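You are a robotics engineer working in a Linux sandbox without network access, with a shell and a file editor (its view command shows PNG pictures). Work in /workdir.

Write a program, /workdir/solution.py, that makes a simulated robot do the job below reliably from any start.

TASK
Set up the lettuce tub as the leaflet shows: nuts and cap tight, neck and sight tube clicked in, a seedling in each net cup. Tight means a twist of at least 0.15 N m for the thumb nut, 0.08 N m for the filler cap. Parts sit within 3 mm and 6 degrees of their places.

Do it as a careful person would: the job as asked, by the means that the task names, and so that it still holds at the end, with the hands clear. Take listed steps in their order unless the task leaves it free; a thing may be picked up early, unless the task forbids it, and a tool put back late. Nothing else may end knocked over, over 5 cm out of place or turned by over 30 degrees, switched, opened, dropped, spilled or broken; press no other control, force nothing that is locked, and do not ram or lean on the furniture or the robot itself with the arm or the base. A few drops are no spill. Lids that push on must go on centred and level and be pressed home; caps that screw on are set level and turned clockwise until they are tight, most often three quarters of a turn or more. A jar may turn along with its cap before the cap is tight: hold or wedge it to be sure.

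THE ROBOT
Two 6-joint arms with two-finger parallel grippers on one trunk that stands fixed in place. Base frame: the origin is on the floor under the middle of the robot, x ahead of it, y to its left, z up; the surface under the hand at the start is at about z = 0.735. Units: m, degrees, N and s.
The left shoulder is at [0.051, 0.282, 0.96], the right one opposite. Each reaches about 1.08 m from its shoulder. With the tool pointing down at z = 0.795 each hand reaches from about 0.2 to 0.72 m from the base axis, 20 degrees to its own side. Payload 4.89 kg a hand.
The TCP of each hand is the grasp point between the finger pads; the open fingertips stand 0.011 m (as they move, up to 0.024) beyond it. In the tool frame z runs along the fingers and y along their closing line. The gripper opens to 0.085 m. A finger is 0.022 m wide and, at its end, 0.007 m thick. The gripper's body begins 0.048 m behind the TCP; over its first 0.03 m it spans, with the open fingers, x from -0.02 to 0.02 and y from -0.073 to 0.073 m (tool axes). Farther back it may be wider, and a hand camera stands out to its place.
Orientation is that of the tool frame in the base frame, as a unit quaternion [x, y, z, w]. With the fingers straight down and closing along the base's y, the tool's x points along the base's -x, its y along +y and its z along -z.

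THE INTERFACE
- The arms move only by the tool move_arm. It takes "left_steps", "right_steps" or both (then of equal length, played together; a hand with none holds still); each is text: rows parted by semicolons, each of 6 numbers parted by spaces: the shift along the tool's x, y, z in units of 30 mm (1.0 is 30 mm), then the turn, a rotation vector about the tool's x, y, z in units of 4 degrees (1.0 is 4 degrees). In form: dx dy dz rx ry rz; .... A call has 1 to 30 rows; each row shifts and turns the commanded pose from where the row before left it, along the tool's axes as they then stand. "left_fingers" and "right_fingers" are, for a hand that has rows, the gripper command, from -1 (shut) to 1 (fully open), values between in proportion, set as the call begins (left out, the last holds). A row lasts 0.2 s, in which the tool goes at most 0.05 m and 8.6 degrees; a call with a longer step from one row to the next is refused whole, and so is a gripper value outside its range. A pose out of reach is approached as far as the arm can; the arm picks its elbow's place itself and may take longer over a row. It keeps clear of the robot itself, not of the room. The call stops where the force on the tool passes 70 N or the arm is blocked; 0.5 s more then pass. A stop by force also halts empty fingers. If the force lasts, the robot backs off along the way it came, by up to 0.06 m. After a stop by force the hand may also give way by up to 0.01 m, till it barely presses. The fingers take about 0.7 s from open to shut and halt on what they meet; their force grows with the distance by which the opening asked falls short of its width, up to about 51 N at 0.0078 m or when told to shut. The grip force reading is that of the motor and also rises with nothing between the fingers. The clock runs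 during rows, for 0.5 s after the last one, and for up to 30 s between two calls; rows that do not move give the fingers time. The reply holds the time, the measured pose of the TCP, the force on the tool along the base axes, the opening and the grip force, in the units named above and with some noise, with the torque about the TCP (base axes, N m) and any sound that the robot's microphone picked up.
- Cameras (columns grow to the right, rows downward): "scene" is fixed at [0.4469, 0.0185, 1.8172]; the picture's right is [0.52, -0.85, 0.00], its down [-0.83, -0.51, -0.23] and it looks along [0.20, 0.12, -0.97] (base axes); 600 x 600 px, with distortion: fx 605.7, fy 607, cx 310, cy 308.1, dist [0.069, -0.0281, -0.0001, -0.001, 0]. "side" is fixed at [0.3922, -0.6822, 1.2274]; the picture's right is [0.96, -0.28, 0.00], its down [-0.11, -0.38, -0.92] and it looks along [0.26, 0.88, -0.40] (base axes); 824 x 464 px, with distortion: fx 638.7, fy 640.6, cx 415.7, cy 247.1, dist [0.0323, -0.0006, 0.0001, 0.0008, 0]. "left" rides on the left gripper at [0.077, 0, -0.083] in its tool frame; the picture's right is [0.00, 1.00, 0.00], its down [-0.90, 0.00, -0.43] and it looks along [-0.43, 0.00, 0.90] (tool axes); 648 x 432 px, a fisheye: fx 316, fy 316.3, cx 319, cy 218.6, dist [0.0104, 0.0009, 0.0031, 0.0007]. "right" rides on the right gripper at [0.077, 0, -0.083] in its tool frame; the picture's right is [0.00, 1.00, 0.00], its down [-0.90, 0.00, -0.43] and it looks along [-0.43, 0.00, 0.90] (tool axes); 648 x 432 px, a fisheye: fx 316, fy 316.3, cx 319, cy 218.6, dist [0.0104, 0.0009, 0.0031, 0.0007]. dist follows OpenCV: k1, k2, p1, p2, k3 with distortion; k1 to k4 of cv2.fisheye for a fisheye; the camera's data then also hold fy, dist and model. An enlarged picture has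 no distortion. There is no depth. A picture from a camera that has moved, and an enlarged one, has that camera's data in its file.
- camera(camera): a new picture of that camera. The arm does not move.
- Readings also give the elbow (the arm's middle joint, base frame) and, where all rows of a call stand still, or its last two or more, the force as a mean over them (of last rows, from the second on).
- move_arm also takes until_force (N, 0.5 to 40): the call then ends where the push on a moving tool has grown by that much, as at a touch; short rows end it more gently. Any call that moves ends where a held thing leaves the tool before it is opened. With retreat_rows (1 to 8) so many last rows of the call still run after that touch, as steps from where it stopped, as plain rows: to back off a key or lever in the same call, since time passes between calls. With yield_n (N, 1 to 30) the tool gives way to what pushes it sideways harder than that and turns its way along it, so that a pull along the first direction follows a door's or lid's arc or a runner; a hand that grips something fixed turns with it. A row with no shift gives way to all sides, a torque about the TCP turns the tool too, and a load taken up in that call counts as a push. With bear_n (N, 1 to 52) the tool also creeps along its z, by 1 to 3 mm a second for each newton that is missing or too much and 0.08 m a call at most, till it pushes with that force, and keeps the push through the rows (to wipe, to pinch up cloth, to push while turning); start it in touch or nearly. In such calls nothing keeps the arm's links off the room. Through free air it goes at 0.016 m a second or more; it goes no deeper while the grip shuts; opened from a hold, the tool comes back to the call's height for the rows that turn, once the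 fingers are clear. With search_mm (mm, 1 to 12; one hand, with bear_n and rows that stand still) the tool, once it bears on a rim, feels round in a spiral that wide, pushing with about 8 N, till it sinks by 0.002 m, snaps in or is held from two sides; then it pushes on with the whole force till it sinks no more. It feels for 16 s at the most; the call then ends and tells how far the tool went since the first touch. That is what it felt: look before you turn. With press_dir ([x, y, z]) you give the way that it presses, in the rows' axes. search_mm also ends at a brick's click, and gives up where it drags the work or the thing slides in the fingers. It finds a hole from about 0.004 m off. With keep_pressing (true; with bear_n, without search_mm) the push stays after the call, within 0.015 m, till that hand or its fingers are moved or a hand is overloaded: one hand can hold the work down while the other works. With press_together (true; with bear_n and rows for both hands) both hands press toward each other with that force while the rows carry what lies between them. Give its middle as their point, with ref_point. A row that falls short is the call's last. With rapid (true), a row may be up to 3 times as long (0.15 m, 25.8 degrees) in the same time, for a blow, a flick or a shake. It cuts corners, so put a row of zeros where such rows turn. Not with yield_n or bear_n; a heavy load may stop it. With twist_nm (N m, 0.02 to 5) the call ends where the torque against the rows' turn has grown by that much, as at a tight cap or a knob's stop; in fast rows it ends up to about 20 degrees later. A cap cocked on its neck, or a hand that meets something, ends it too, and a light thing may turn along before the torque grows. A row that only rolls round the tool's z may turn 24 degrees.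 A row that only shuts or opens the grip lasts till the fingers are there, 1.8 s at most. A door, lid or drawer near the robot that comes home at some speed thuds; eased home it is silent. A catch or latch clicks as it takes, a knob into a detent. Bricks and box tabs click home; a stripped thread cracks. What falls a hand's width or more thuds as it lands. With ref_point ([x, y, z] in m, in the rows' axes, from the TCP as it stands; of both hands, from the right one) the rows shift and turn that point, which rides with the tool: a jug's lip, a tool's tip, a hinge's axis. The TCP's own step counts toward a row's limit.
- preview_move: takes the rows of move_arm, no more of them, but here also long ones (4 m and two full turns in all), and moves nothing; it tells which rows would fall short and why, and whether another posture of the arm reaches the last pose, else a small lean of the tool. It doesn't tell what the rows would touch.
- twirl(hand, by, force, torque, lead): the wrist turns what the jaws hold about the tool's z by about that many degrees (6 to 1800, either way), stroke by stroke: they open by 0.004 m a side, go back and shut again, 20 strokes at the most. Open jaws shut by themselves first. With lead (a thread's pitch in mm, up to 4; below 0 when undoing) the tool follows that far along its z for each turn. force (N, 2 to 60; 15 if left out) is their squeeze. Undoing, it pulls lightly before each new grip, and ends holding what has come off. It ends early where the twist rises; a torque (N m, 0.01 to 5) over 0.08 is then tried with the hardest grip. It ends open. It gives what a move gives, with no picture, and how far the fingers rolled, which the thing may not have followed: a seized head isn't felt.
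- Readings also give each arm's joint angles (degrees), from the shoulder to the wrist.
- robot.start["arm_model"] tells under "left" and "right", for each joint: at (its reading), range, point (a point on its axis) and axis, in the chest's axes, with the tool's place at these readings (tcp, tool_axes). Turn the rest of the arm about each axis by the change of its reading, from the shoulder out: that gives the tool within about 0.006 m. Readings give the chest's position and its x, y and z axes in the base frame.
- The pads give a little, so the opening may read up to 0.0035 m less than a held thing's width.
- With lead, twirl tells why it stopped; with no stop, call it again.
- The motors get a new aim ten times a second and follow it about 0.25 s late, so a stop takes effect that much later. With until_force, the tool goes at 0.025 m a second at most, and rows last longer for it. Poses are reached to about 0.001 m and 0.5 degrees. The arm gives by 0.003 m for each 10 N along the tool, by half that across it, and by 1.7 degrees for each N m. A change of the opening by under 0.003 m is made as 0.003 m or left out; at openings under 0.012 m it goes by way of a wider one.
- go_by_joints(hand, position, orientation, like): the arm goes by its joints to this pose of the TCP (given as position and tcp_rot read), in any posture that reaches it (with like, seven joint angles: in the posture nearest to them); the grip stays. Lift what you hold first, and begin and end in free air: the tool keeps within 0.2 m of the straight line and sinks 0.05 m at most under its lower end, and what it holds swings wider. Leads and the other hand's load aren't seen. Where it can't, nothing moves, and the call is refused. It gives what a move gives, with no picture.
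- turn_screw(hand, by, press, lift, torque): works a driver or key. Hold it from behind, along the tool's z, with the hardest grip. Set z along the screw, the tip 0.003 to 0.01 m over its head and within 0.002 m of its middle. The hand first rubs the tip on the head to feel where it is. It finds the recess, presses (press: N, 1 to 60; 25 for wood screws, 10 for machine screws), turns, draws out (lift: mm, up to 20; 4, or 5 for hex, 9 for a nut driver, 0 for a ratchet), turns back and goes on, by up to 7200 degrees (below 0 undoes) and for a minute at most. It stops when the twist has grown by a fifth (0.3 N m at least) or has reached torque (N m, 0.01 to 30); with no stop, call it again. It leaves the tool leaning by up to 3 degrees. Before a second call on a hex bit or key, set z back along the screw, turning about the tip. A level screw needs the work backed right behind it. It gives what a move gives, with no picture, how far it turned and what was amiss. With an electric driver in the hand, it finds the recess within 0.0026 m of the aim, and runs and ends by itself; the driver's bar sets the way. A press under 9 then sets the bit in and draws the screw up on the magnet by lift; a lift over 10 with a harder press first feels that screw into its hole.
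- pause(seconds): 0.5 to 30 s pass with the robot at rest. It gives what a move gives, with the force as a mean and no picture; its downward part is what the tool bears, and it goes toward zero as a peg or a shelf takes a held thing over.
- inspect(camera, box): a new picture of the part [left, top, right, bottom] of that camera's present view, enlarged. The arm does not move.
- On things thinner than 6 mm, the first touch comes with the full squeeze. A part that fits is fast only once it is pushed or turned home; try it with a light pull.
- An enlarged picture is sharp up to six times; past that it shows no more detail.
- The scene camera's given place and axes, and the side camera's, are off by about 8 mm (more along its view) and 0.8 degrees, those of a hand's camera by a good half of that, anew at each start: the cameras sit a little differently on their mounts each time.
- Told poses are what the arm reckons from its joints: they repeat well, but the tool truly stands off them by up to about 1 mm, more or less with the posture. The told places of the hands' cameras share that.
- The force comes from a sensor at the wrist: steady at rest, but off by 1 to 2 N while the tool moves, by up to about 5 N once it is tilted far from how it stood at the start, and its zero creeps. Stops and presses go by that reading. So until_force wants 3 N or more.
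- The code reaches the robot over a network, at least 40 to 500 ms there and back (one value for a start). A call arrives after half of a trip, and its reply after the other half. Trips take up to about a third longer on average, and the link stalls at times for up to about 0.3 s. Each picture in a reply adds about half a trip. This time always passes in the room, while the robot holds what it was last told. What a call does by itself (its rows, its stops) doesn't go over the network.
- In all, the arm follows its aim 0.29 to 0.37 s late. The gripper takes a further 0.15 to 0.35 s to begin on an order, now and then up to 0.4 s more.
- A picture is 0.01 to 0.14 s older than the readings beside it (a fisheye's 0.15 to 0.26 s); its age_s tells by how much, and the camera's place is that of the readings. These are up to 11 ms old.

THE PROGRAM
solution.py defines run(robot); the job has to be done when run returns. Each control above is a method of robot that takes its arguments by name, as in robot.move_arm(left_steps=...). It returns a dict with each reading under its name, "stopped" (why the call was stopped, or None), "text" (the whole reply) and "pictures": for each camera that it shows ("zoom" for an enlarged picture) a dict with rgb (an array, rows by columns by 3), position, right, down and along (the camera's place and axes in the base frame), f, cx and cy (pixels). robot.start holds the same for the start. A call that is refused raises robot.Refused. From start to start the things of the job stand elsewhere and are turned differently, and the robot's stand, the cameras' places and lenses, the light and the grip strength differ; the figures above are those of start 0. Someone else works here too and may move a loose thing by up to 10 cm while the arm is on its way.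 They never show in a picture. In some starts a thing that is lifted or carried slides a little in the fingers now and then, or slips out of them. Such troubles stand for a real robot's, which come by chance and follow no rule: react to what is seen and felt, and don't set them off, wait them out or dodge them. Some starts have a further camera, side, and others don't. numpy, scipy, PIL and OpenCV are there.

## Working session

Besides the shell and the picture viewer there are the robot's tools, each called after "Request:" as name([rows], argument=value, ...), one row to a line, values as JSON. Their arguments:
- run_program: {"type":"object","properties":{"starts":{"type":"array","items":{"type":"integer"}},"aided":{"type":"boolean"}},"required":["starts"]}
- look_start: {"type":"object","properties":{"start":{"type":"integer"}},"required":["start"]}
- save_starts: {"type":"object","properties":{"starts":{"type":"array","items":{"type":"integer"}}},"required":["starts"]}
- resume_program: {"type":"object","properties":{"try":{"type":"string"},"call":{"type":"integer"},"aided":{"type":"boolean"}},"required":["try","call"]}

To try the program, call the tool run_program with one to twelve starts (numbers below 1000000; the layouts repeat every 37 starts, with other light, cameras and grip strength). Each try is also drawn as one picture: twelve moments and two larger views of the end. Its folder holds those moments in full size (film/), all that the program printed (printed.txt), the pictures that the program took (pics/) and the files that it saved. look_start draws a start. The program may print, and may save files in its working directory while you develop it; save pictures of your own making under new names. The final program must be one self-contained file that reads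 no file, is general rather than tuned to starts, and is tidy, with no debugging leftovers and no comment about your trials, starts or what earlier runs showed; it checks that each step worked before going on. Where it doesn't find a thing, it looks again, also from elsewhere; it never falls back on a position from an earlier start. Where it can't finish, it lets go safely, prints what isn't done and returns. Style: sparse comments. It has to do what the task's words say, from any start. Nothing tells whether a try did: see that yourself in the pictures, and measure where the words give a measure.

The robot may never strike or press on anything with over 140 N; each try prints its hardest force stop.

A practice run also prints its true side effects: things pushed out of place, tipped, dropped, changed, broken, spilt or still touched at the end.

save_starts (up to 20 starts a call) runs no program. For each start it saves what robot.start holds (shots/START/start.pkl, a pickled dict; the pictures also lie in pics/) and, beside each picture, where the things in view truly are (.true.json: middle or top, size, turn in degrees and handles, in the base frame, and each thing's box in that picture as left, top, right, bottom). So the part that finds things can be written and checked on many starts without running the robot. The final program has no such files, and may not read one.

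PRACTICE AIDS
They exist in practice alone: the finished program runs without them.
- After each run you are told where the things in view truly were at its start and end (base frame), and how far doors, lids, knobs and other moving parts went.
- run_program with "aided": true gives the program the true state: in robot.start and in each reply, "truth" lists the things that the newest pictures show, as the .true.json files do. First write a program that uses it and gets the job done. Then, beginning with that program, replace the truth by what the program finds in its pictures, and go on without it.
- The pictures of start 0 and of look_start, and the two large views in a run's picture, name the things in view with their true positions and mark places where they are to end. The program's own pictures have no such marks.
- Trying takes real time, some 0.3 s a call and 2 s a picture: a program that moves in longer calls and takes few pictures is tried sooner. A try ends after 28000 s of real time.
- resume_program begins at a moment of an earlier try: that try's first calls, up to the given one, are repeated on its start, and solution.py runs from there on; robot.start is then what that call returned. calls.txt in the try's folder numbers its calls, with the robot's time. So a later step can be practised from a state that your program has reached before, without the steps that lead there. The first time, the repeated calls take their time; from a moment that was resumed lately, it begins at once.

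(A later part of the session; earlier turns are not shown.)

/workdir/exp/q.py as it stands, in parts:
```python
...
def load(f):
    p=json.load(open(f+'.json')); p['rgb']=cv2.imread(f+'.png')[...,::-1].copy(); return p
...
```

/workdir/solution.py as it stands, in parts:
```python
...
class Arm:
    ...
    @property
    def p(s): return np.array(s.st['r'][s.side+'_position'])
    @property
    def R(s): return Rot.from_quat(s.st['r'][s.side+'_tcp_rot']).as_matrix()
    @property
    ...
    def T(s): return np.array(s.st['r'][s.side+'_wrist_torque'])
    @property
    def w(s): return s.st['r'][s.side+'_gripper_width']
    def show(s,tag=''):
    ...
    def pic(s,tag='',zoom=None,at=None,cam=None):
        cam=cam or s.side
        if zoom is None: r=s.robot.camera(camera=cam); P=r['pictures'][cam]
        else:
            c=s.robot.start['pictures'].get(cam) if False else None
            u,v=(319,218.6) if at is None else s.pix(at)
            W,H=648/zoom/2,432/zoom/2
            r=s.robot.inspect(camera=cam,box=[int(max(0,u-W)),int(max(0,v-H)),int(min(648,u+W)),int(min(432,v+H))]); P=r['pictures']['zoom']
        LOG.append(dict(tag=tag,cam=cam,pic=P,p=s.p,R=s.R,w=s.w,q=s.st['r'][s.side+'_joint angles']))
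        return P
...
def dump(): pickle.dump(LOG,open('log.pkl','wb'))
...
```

View /workdir/tmp/a.png

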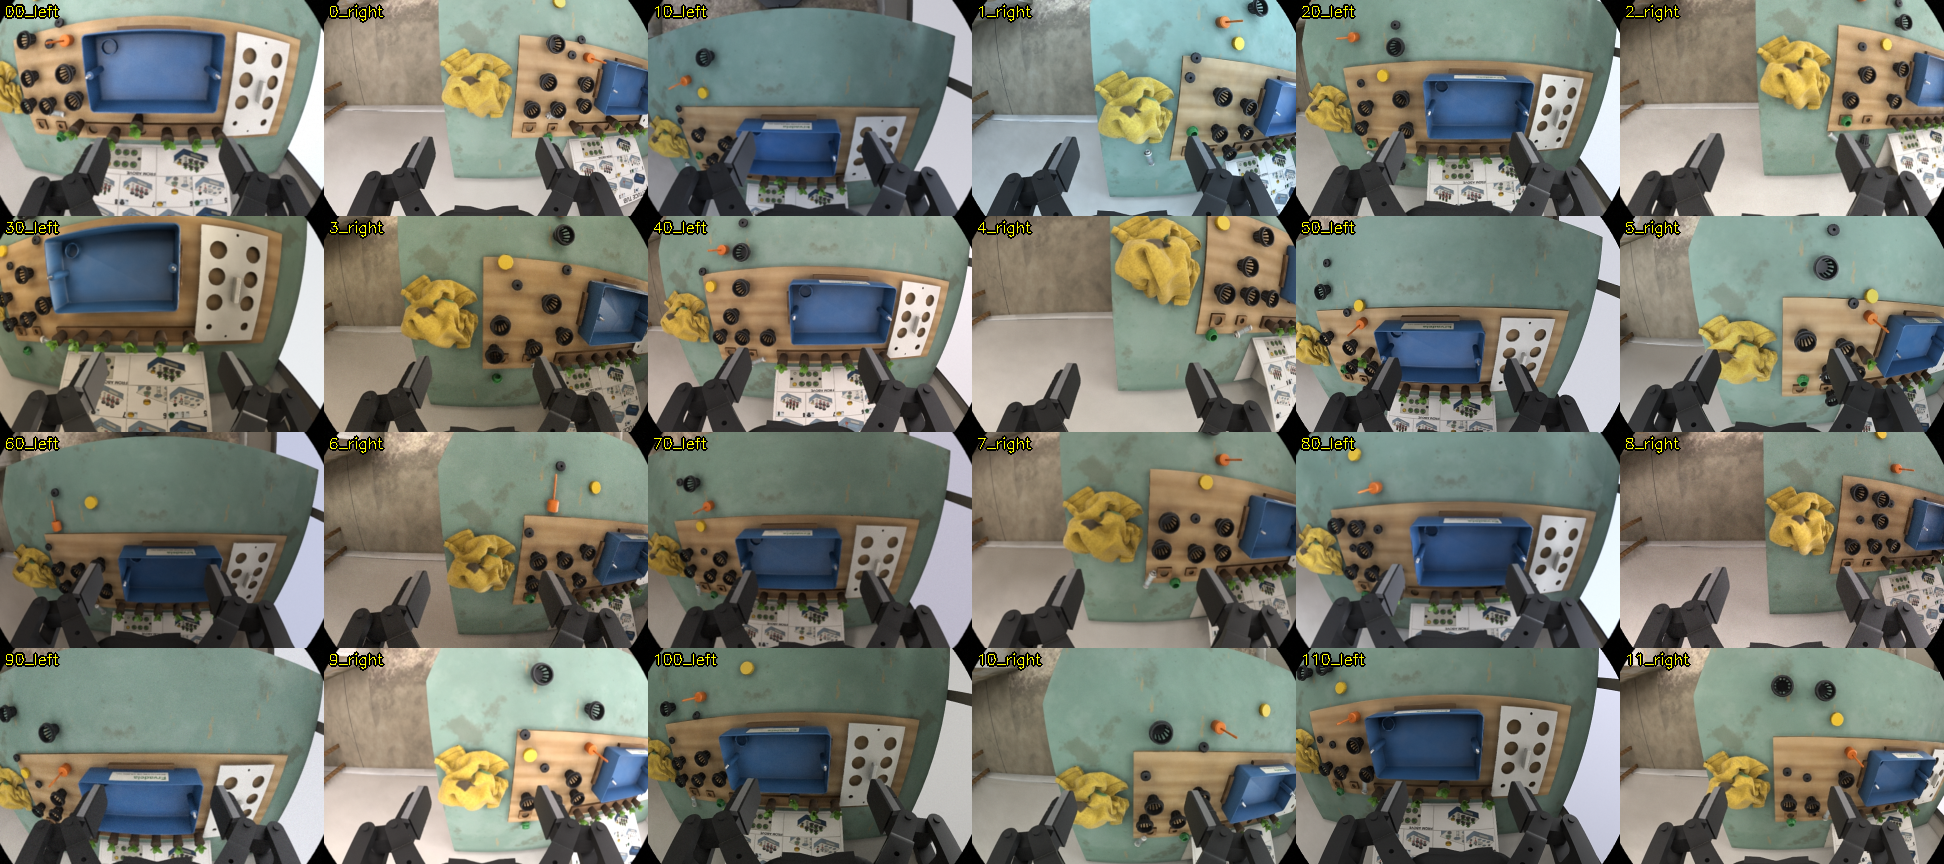

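```bash
mkdir -p /workdir/src /workdir/dev && cd /workdir && cat > src/0_base.py <<'EOF'
"""Sets up the lettuce tub in the leaflet's order, with the two hand cameras as the only eyes."""
from functools import lru_cache
from itertools import product

import cv2
import numpy as np
from scipy.ndimage import gaussian_filter1d
from scipy.spatial.transform import Rotation

MM = 0.001
UP = np.array([0.0, 0.0, 1.0])
RNG = np.random.default_rng(0)


class Trouble(Exception):
    """A step did not work."""


# ---------------------------------------------------------------- geometry

def norm(v):
    return np.linalg.norm(v, axis=-1)


def unit(v):
    return v / np.maximum(norm(v), 1e-12)[..., None]


def dot(a, b):
    return np.sum(a * b, axis=-1)


def turn(vector):
    """Rotation matrices of rotation vectors in degrees."""
    return Rotation.from_rotvec(vector, degrees=True).as_matrix()


def turn_of(matrix):
    return Rotation.from_matrix(matrix).as_rotvec(degrees=True)


def angle(a, b):
    return np.degrees(np.arctan2(norm(np.cross(a, b)), dot(a, b)))


def frame(z, x):
    """Axes with this z, and with x as near to the given one as can be."""
    z, x = np.broadcast_arrays(unit(z), x)
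    y = unit(np.cross(z, x + [1e-7, 2e-7, 0]))
    return np.stack([np.cross(y, z), y, z], -1)


def heading(degrees):
    a = np.radians(degrees)
    return np.stack([np.cos(a), np.sin(a), 0 * a], -1)


def leaning(tilt, azimuth):
    t = np.radians(tilt)
    return np.sin(t)[..., None] * heading(azimuth) + np.cos(t)[..., None] * UP


def placed(points, p, R):
    """Points given in a frame, or in each of many frames, in the base frame."""
    return points @ np.swapaxes(R, -1, -2) + p[..., None, :]
EOF
cat > dev/collect1.py <<'EOF'
import pickle, time
CAM_P = np.array([0.077, 0, -0.083])
CAM_R = turn([0, -25.5, 0]) @ turn([0, 0, 90])
LOG=[]
class Arm:
    def __init__(s, robot, side, st):
        s.robot, s.side, s.st = robot, side, st
        s.m = 1 if side == 'left' else -1
        s.shoulder = np.array([0.06, 0.42 * s.m, 0.96])
    @property
    def p(s): return np.array(s.st['r'][s.side + '_position'])
    @property
    def R(s): return Rotation.from_quat(s.st['r'][s.side + '_tcp_rot']).as_matrix()
    def wrist(s, p, z):
        c = p - 0.242 * z - s.shoulder
        h = np.degrees(np.arctan2(c[..., 1], c[..., 0]) + s.m * np.arcsin(np.minimum(0.134 / norm(c[..., :2]), 1)))
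        link = unit(np.cross(z, heading(h + 90)))
        b = c - 0.1 * link
        return link, 0.816 - np.hypot(dot(b, heading(h)), b[..., 2])
    def roll(s, p, R):
        link = s.wrist(p, R[..., 2])[0]
        return np.degrees(np.arctan2(dot(link, R[..., 1]), -dot(link, R[..., 0])))
    def axes(s, p, z, roll):
        return frame(z, -s.wrist(p, z)[0]) @ turn(np.multiply.outer(roll, UP))
    def go(s, p, z, roll, still=2):
        p0, R0 = s.p, s.R; r0 = s.roll(p0, R0)
        for n in range(1, 200):
            t = np.linspace(0, 1, n + 1)
            P = p0 + t[:, None] * (p - p0); Z = unit(R0[:, 2] + t[:, None] * (z - R0[:, 2]))
            Rs = s.axes(P, Z, r0 + t * (roll - r0))
            d = np.einsum('nij,ni->nj', Rs[:-1], np.diff(P, axis=0)); w = turn_of(np.swapaxes(Rs[:-1], 1, 2) @ Rs[1:])
            if norm(d).max() < 0.07 and norm(w).max() < 16: break
        rows = np.r_[np.c_[d / 0.03, w / 4], np.zeros((still, 6))]
        t0=time.time(); c0=s.st['r']['clock']
        s.st['r'] = s.robot.move_arm(**{s.side + '_steps': ';'.join(' '.join('%.5f' % v for v in r) for r in rows)}, rapid=True)
        r=s.st['r']
        print(s.side,'rows',len(rows),'dt %.1f real %.1f'%(r['clock']-c0,time.time()-t0),'err',np.round((s.p-p)*1000,1),np.round(turn_of(Rs[-1].T@s.R),2),'roll',round(roll),r[s.side+'_joint angles'][6],r['stopped'],'reach' in r['text'])
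    def aim(s, X, dist, roll, extra=np.zeros(3)):
        out = unit((X - s.shoulder) * [1, 1, 0])
        for tilt in np.arange(0, 60, 5.):
            z = unit(-UP + np.tan(np.radians(tilt)) * out + extra)
            if s.wrist(X - dist * z, z)[1] > 0.02: break
        s.go(X - dist * z, z, roll)
    def pic(s, pts, tag):
        c = (pts - s.p - s.R @ CAM_P) @ s.R @ CAM_R
        uv = [319, 218.6] + 317 * unit(c[:, :2]) * np.arctan2(norm(c[:, :2]), c[:, 2])[:, None]
        box = np.r_[np.maximum(uv.min(0), 0), np.minimum(uv.max(0), [648, 432])]
        t0=time.time()
        s.st['r'] = r = s.robot.inspect(camera=s.side, box=[int(v) for v in box])
        print('pic',tag,box.astype(int),r['pictures']['zoom']['f'],'real %.1f'%(time.time()-t0))
        LOG.append(dict(tag=tag, side=s.side, pic=r['pictures']['zoom'], p=s.p, R=s.R, w=r[s.side + '_gripper_width'],truth=r.get('truth')))
def run(robot):
    print('wall',time.time())
    st = {'r': robot.start}; L, R = Arm(robot, 'left', st), Arm(robot, 'right', st)
    lid = [t for t in robot.start['truth'] if 'lid' in t['name']][0]['centre']
    tub = np.array([lid[0] - 0.045, lid[1] - 0.28, 0.8])
    def sq(c, a, b, z): return np.array([[c[0] + i * a, c[1] + j * b, z] for i in (-1, 0, 1) for j in (-1, 0, 1)])
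    park = lambda A: A.go(np.array([0.38, 0.55 * A.m, 1.08]), -UP, 0.)
    park(R)
    for A in (L, R):
        if A is L:
            A.go(np.array([0.66, 0.2, 1.1]), -UP, 0.); A.pic(sq([0.68, 0.2], 0.25, 0.35, 0.8), 'first')
        out = unit((tub - A.shoulder) * [1, 1, 0]); sd = np.cross(UP, out)
        for roll, extra in ((0, 0 * UP), (110, 0 * UP), (40, 0.3 * out + 0.5 * sd), (-40, 0.3 * out - 0.5 * sd), (-110, 0 * UP)):
            A.aim(tub, 0.19, roll, extra); A.pic(sq(tub, 0.095, 0.15, 0.816), 'cal')
        tiles = [(-0.19, 0.16), (-0.19, 0.45), (0.1, 0.45), (0.045, 0.28), (0.13, 0.16)] if A is L else [(0.13, -0.15), (0.13, -0.46), (-0.19, -0.46), (-0.19, -0.15)]
        for x, y in tiles:
            X = np.array([tub[0] + x, tub[1] + y, 0.745]); A.aim(X, 0.3, 0.); A.pic(sq(X, 0.18, 0.18, 0.745), 'tile')
        park(A)
    pickle.dump(LOG, open('log.pkl', 'wb'))
    print('wall',time.time())
EOF
cat src/0_base.py dev/collect1.py > solution.py && python3 -c "
import solution as s, numpy as np
print(s.CAM_R.T)
import pickle
r=pickle.load(open('shots/0/start.pkl','rb'))
for side in ('left','right'):
    A=s.Arm(None,side,{'r':r}); print(A.roll(A.p,A.R), r[side+'_joint angles'], A.wrist(A.p,A.R[:,2]), A.axes(A.p,A.R[:,2],A.roll(A.p,A.R)).round(3))
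L=pickle.load(open('runs/006_start0/log.pkl','rb'))
A=s.Arm(None,'left',{'r':r})
for l in L[::3]: print(round(float(A.roll(l['p'],l['R'])),1),l['q'],round(float(A.wrist(l['p'],l['R'][:,2])[1]),4))
"
```

```text
[[ 2.00414193e-16  1.00000000e+00  9.55926664e-17]
 [-9.02585284e-01  2.22044605e-16 -4.30511097e-01]
 [-4.30511097e-01  0.00000000e+00  9.02585284e-01]]
-3.5190612592986414 [3.5, 18.4, 0.0, 84.4, 102.9, 90.0, 3.5] (array([ 0.99811443, -0.0613806 ,  0.        ]), np.float64(0.21044576724193886)) [[-1.  0.  0.]
 [ 0.  1.  0.]
 [ 0.  0. -1.]]
-0.6203907679810774 [-0.6, 11.2, 0.0, 85.5, 96.7, 90.0, -0.6] (array([ 0.99994138, -0.01082765,  0.        ]), np.float64(0.2158000198392087)) [[-1.  0.  0.]
 [ 0.  1.  0.]
 [ 0.  0. -1.]]
-4.3 [4.5, 33.7, 0.0, 65.8, 84.5, 88.7, 4.3] 0.1303
-4.3 [4.5, 33.7, 0.0, 65.8, 84.5, 88.7, 4.3] 0.1303
-66.3 [6.3, 19.4, 0.0, 89.2, 108.8, 90.3, 66.3] 0.2343
35.2 [4.6, 18.4, 0.0, 90.6, 108.9, 89.8, -35.3] 0.2407
7.7 [-8.4, 14.3, 0.0, 121.7, 160.8, 86.7, -7.7] 0.4171
-29.6 [31.9, 23.2, 0.0, 111.1, 156.0, 103.0, 29.6] 0.3526
26.5 [31.3, 31.0, 0.0, 104.1, 157.5, 78.3, -26.5] 0.3134
-0.2 [30.3, 49.2, 0.0, 59.8, 94.2, 89.7, 0.2] 0.1074
2.2 [27.8, 75.4, 0.0, 1.1, 59.6, 90.8, -2.1] -0.0004
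28.7 [19.8, 56.7, 0.0, 49.9, 124.0, 80.0, -28.8] 0.0755
-12.9 [14.2, 37.4, 0.0, 85.4, 147.0, 96.3, 12.8] 0.215
-50.7 [-5.8, 21.8, 0.0, 111.7, 152.1, 113.8, 50.6] 0.3561
103.8 [-8.3, 1.0, 0.0, 124.4, 114.0, 35.7, -103.7] 0.4335
103.8 [-8.3, 1.0, 0.0, 124.4, 114.0, 35.7, -103.7] 0.4335
```

Request:
run_program(starts=[0,1,2,3], aided=true)

```text
start 0: the program crashed; ended at 4 s after 3 calls; force stops 0; side effects: none; picture: runs/010_start0/film.png
truly, at the start (base frame, m): level float middle [0.58, 0.02, 0.792], turned -90.0 degrees; holed tub lid middle [0.705, 0.51, 0.77], turned 0.0 degrees; net cup middle [0.66, 0.015, 0.767], turned -90.0 degrees; lettuce seedling middle [0.83, 0.404, 0.786], turned -90.0 degrees; net cup middle [0.661, -0.118, 0.767], turned 124.0 degrees; lettuce seedling middle [0.831, 0.334, 0.786], turned -23.0 degrees; net cup middle [0.555, -0.108, 0.767], turned -1.0 degrees; lettuce seedling middle [0.831, 0.266, 0.786], turned 44.0 degrees; net cup middle [0.731, 0.027, 0.767], turned 25.0 degrees; lettuce seedling middle [0.791, 0.19, 0.786], turned 175.0 degrees; net cup middle [0.745, -0.07, 0.767], turned -90.0 degrees; lettuce seedling middle [0.829, 0.125, 0.786], turned 178.0 degrees; net cup middle [0.745, -0.155, 0.767], turned -90.0 degrees; lettuce seedling middle [0.813, 0.017, 0.786], turned 58.0 degrees; thumb nut middle [0.58, -0.04, 0.751], turned -90.0 degrees; thumb nut middle [0.531, -0.007, 0.744], turned 165.0 degrees
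truly, at the end (base frame, m): level float middle [0.58, 0.02, 0.792], turned -90.0 degrees; holed tub lid middle [0.705, 0.51, 0.77], turned 0.0 degrees; net cup middle [0.66, 0.015, 0.767], turned -90.0 degrees; lettuce seedling middle [0.83, 0.404, 0.786], turned -90.0 degrees; net cup middle [0.661, -0.118, 0.767], turned 124.0 degrees; lettuce seedling middle [0.831, 0.334, 0.786], turned -23.0 degrees; net cup middle [0.555, -0.108, 0.767], turned -1.0 degrees; lettuce seedling middle [0.831, 0.266, 0.786], turned 44.0 degrees; net cup middle [0.731, 0.027, 0.767], turned 25.0 degrees; lettuce seedling middle [0.791, 0.19, 0.786], turned 175.0 degrees; net cup middle [0.745, -0.07, 0.767], turned -90.0 degrees; lettuce seedling middle [0.829, 0.125, 0.786], turned 178.0 degrees; net cup middle [0.745, -0.155, 0.767], turned -90.0 degrees; lettuce seedling middle [0.813, 0.017, 0.786], turned 58.0 degrees; thumb nut middle [0.58, -0.04, 0.751], turned -90.0 degrees; thumb nut middle [0.531, -0.007, 0.744], turned 165.0 degrees
wall 1798570641.8523138
right rows 8 dt 2.4 real 2.1 err [-0.4  0.4 -0.3] [-0.06  0.15  0.09] roll 0 0.0 None False
left rows 4 dt 1.7 real 1.3 err [ 0.2 -0.3  0.1] [-0.01 -0.11 -0.24] roll 0 0.2 None False
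pic first [ 60   0 555 319] 260.1 real 1.4
Traceback (most recent call last):
  File "solution.py", line 127, in run
    A.go(np.array([0.66, 0.2, 1.1]), -UP, 0.); A.pic(sq([0.68, 0.2], 0.25, 0.35, 0.8), 'first')
                                               ~~~~~^^^^^^^^^^^^^^^^^^^^^^^^^^^^^^^^^^^^^^^^^^^
  File "solution.py", line 116, in pic
    LOG.append(dict(tag=tag, side=s.side, pic=r['pictures']['zoom'], p=s.p, R=s.R, w=r[s.side + '_gripper_width'],truth=r.get('truth')))
                                                                       ^^^
  File "solution.py", line 76, in p
    def p(s): return np.array(s.st['r'][s.side + '_position'])
                              ~~~~~~~~~^^^^^^^^^^^^^^^^^^^^^^
KeyError: 'left_position'

start 1: the program crashed; ended at 5 s after 3 calls; force stops 0; side effects: none; picture: runs/010_start1/film.png
truly, at the start (base frame, m): level float middle [0.545, -0.2, 0.783], turned -170.0 degrees; holed tub lid middle [0.805, 0.41, 0.77], turned 0.0 degrees; net cup middle [0.76, -0.085, 0.767], turned -90.0 degrees; lettuce seedling middle [0.93, 0.304, 0.786], turned -90.0 degrees; net cup middle [0.482, -0.095, 0.758], turned 122.0 degrees; lettuce seedling middle [0.931, 0.235, 0.786], turned -23.0 degrees; net cup middle [0.731, -0.19, 0.767], turned 74.0 degrees; lettuce seedling middle [0.931, 0.166, 0.786], turned 44.0 degrees; net cup middle [0.85, -0.062, 0.767], turned -19.0 degrees; lettuce seedling middle [0.93, 0.096, 0.786], turned 111.0 degrees; net cup middle [0.845, -0.17, 0.767], turned -90.0 degrees; lettuce seedling middle [0.929, 0.025, 0.786], turned 178.0 degrees; net cup middle [0.929, -0.101, 0.767], turned 2.0 degrees; lettuce seedling middle [0.876, 0.095, 0.786], turned 89.0 degrees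; thumb nut middle [0.691, -0.281, 0.751], turned -70.0 degrees; thumb nut middle [0.642, -0.27, 0.751], turned -4.0 degrees
truly, at the end (base frame, m): level float middle [0.545, -0.2, 0.783], turned -170.0 degrees; holed tub lid middle [0.805, 0.41, 0.77], turned 0.0 degrees; net cup middle [0.76, -0.085, 0.767], turned -90.0 degrees; lettuce seedling middle [0.93, 0.304, 0.786], turned -90.0 degrees; net cup middle [0.482, -0.095, 0.758], turned 122.0 degrees; lettuce seedling middle [0.931, 0.235, 0.786], turned -23.0 degrees; net cup middle [0.731, -0.19, 0.767], turned 74.0 degrees; lettuce seedling middle [0.931, 0.166, 0.786], turned 44.0 degrees; net cup middle [0.85, -0.062, 0.767], turned -19.0 degrees; lettuce seedling middle [0.93, 0.096, 0.786], turned 111.0 degrees; net cup middle [0.845, -0.17, 0.767], turned -90.0 degrees; lettuce seedling middle [0.929, 0.025, 0.786], turned 178.0 degrees; net cup middle [0.929, -0.101, 0.767], turned 2.0 degrees; lettuce seedling middle [0.876, 0.095, 0.786], turned 89.0 degrees; thumb nut middle [0.691, -0.281, 0.751], turned -70.0 degrees; thumb nut middle [0.642, -0.27, 0.751], turned -4.0 degrees
wall 1798570641.6618643
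right rows 7 dt 2.2 real 1.9 err [-0.6  0.5 -0.1] [ 0.    0.   -0.01] roll 0 0.0 None False
left rows 4 dt 1.8 real 1.5 err [-0.2 -0.3 -0.1] [ 0.    0.   -0.01] roll 0 0.1 None False
pic first [ 59   0 555 320] 259.1 real 1.5
Traceback (most recent call last):
  File "solution.py", line 127, in run
    A.go(np.array([0.66, 0.2, 1.1]), -UP, 0.); A.pic(sq([0.68, 0.2], 0.25, 0.35, 0.8), 'first')
                                               ~~~~~^^^^^^^^^^^^^^^^^^^^^^^^^^^^^^^^^^^^^^^^^^^
  File "solution.py", line 116, in pic
    LOG.append(dict(tag=tag, side=s.side, pic=r['pictures']['zoom'], p=s.p, R=s.R, w=r[s.side + '_gripper_width'],truth=r.get('truth')))
                                                                       ^^^
  File "solution.py", line 76, in p
    def p(s): return np.array(s.st['r'][s.side + '_position'])
                              ~~~~~~~~~^^^^^^^^^^^^^^^^^^^^^^
KeyError: 'left_position'

start 2: the program crashed; ended at 5 s after 3 calls; force stops 0; side effects: none; picture: runs/010_start2/film.png
truly, at the start (base frame, m): level float middle [0.448, -0.235, 0.783], turned 2.0 degrees; holed tub lid middle [0.705, 0.41, 0.77], turned 0.0 degrees; net cup middle [0.639, -0.085, 0.767], turned 99.0 degrees; lettuce seedling middle [0.83, 0.304, 0.786], turned -90.0 degrees; net cup middle [0.495, -0.089, 0.758], turned -99.0 degrees; lettuce seedling middle [0.831, 0.234, 0.786], turned -23.0 degrees; net cup middle [0.668, -0.214, 0.767], turned -15.0 degrees; lettuce seedling middle [0.831, 0.166, 0.786], turned 44.0 degrees; net cup middle [0.745, -0.085, 0.767], turned -90.0 degrees; lettuce seedling middle [0.83, 0.096, 0.786], turned 111.0 degrees; net cup middle [0.911, -0.152, 0.756], turned -104.0 degrees; lettuce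 seedling middle [0.829, 0.025, 0.786], turned 178.0 degrees; net cup middle [0.745, -0.255, 0.767], turned -90.0 degrees; lettuce seedling middle [0.829, -0.046, 0.786], turned -115.0 degrees; thumb nut middle [0.433, -0.096, 0.742], turned -9.0 degrees; thumb nut middle [0.593, -0.228, 0.751], turned 134.0 degrees
truly, at the end (base frame, m): level float middle [0.448, -0.235, 0.783], turned 2.0 degrees; holed tub lid middle [0.705, 0.41, 0.77], turned 0.0 degrees; net cup middle [0.639, -0.085, 0.767], turned 99.0 degrees; lettuce seedling middle [0.83, 0.304, 0.786], turned -90.0 degrees; net cup middle [0.495, -0.089, 0.758], turned -99.0 degrees; lettuce seedling middle [0.831, 0.234, 0.786], turned -23.0 degrees; net cup middle [0.668, -0.214, 0.767], turned -15.0 degrees; lettuce seedling middle [0.831, 0.166, 0.786], turned 44.0 degrees; net cup middle [0.745, -0.085, 0.767], turned -90.0 degrees; lettuce seedling middle [0.83, 0.096, 0.786], turned 111.0 degrees; net cup middle [0.911, -0.152, 0.756], turned -104.0 degrees; lettuce seedling middle [0.829, 0.025, 0.786], turned 178.0 degrees; net cup middle [0.745, -0.255, 0.767], turned -90.0 degrees; lettuce seedling middle [0.829, -0.046, 0.786], turned -115.0 degrees; thumb nut middle [0.433, -0.096, 0.742], turned -9.0 degrees; thumb nut middle [0.593, -0.228, 0.751], turned 134.0 degrees
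wall 1798570642.2810335
right rows 7 dt 2.2 real 1.9 err [ 0.1  0.6 -0.6] [ 0.06 -0.15 -0.16] roll 0 0.1 None False
left rows 5 dt 1.9 real 1.5 err [-0.8  0.7 -0.4] [ 0.1  -0.24 -0.12] roll 0 0.1 None False
pic first [ 59   0 556 319] 258.3 real 1.3
Traceback (most recent call last):
  File "solution.py", line 127, in run
    A.go(np.array([0.66, 0.2, 1.1]), -UP, 0.); A.pic(sq([0.68, 0.2], 0.25, 0.35, 0.8), 'first')
                                               ~~~~~^^^^^^^^^^^^^^^^^^^^^^^^^^^^^^^^^^^^^^^^^^^
  File "solution.py", line 116, in pic
    LOG.append(dict(tag=tag, side=s.side, pic=r['pictures']['zoom'], p=s.p, R=s.R, w=r[s.side + '_gripper_width'],truth=r.get('truth')))
                                                                       ^^^
  File "solution.py", line 76, in p
    def p(s): return np.array(s.st['r'][s.side + '_position'])
                              ~~~~~~~~~^^^^^^^^^^^^^^^^^^^^^^
KeyError: 'left_position'

start 3: the program crashed; ended at 5 s after 3 calls; force stops 0; side effects: none; picture: runs/010_start3/film.png
truly, at the start (base frame, m): level float middle [0.356, -0.01, 0.783], turned 4.0 degrees; holed tub lid middle [0.655, 0.51, 0.77], turned 0.0 degrees; net cup middle [0.592, -0.033, 0.767], turned 160.0 degrees; lettuce seedling middle [0.78, 0.404, 0.786], turned -90.0 degrees; net cup middle [0.422, -0.013, 0.758], turned -166.0 degrees; lettuce seedling middle [0.781, 0.334, 0.786], turned -23.0 degrees; net cup middle [0.651, -0.157, 0.767], turned 45.0 degrees; lettuce seedling middle [0.781, 0.266, 0.786], turned 44.0 degrees; net cup middle [0.684, 0.026, 0.767], turned -72.0 degrees; lettuce seedling middle [0.78, 0.196, 0.786], turned 111.0 degrees; net cup middle [0.723, -0.06, 0.767], turned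 96.0 degrees; lettuce seedling middle [0.779, 0.125, 0.786], turned 178.0 degrees; net cup middle [0.739, -0.168, 0.767], turned -122.0 degrees; lettuce seedling middle [0.78, 0.054, 0.786], turned -115.0 degrees; thumb nut middle [0.555, -0.118, 0.751], turned 118.0 degrees; thumb nut middle [0.507, 0.011, 0.751], turned -109.0 degrees
truly, at the end (base frame, m): level float middle [0.356, -0.01, 0.783], turned 4.0 degrees; holed tub lid middle [0.655, 0.51, 0.77], turned 0.0 degrees; net cup middle [0.592, -0.033, 0.767], turned 160.0 degrees; lettuce seedling middle [0.78, 0.404, 0.786], turned -90.0 degrees; net cup middle [0.422, -0.013, 0.758], turned -166.0 degrees; lettuce seedling middle [0.781, 0.334, 0.786], turned -23.0 degrees; net cup middle [0.651, -0.157, 0.767], turned 45.0 degrees; lettuce seedling middle [0.781, 0.266, 0.786], turned 44.0 degrees; net cup middle [0.684, 0.026, 0.767], turned -72.0 degrees; lettuce seedling middle [0.78, 0.196, 0.786], turned 111.0 degrees; net cup middle [0.723, -0.06, 0.767], turned 96.0 degrees; lettuce seedling middle [0.779, 0.125, 0.786], turned 178.0 degrees; net cup middle [0.739, -0.168, 0.767], turned -122.0 degrees; lettuce seedling middle [0.78, 0.054, 0.786], turned -115.0 degrees; thumb nut middle [0.555, -0.118, 0.751], turned 118.0 degrees; thumb nut middle [0.507, 0.011, 0.751], turned -109.0 degrees
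wall 1798570641.6695166
right rows 8 dt 2.4 real 2.1 err [-0.7  1.   0. ] [ 0.06 -0.15  0.09] roll 0 0.2 None False
left rows 5 dt 1.9 real 1.6 err [ 0.  -0.3  0.3] [-0.1   0.24 -0.12] roll 0 0.2 None False
pic first [ 60   0 554 321] 260.9 real 1.4
Traceback (most recent call last):
  File "solution.py", line 127, in run
    A.go(np.array([0.66, 0.2, 1.1]), -UP, 0.); A.pic(sq([0.68, 0.2], 0.25, 0.35, 0.8), 'first')
                                               ~~~~~^^^^^^^^^^^^^^^^^^^^^^^^^^^^^^^^^^^^^^^^^^^
  File "solution.py", line 116, in pic
    LOG.append(dict(tag=tag, side=s.side, pic=r['pictures']['zoom'], p=s.p, R=s.R, w=r[s.side + '_gripper_width'],truth=r.get('truth')))
                                                                       ^^^
  File "solution.py", line 76, in p
    def p(s): return np.array(s.st['r'][s.side + '_position'])
                              ~~~~~~~~~^^^^^^^^^^^^^^^^^^^^^^
KeyError: 'left_position'
```

```bash
cd /workdir && sed -i "s/        s.st\['r'\] = r = s.robot.inspect/        r = s.robot.inspect/; s/w=r\[s.side + '_gripper_width'\]/w=s.st['r'][s.side + '_gripper_width']/" dev/collect1.py && sed -i "s/^LOG=\[\]/LOG=[]\nimport builtins\n_f=open('log.txt','w')\ndef print(*a): builtins.print(*a,file=_f,flush=True)/" dev/collect1.py && cat src/0_base.py dev/collect1.py > solution.py
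```

```text
(no output)
```

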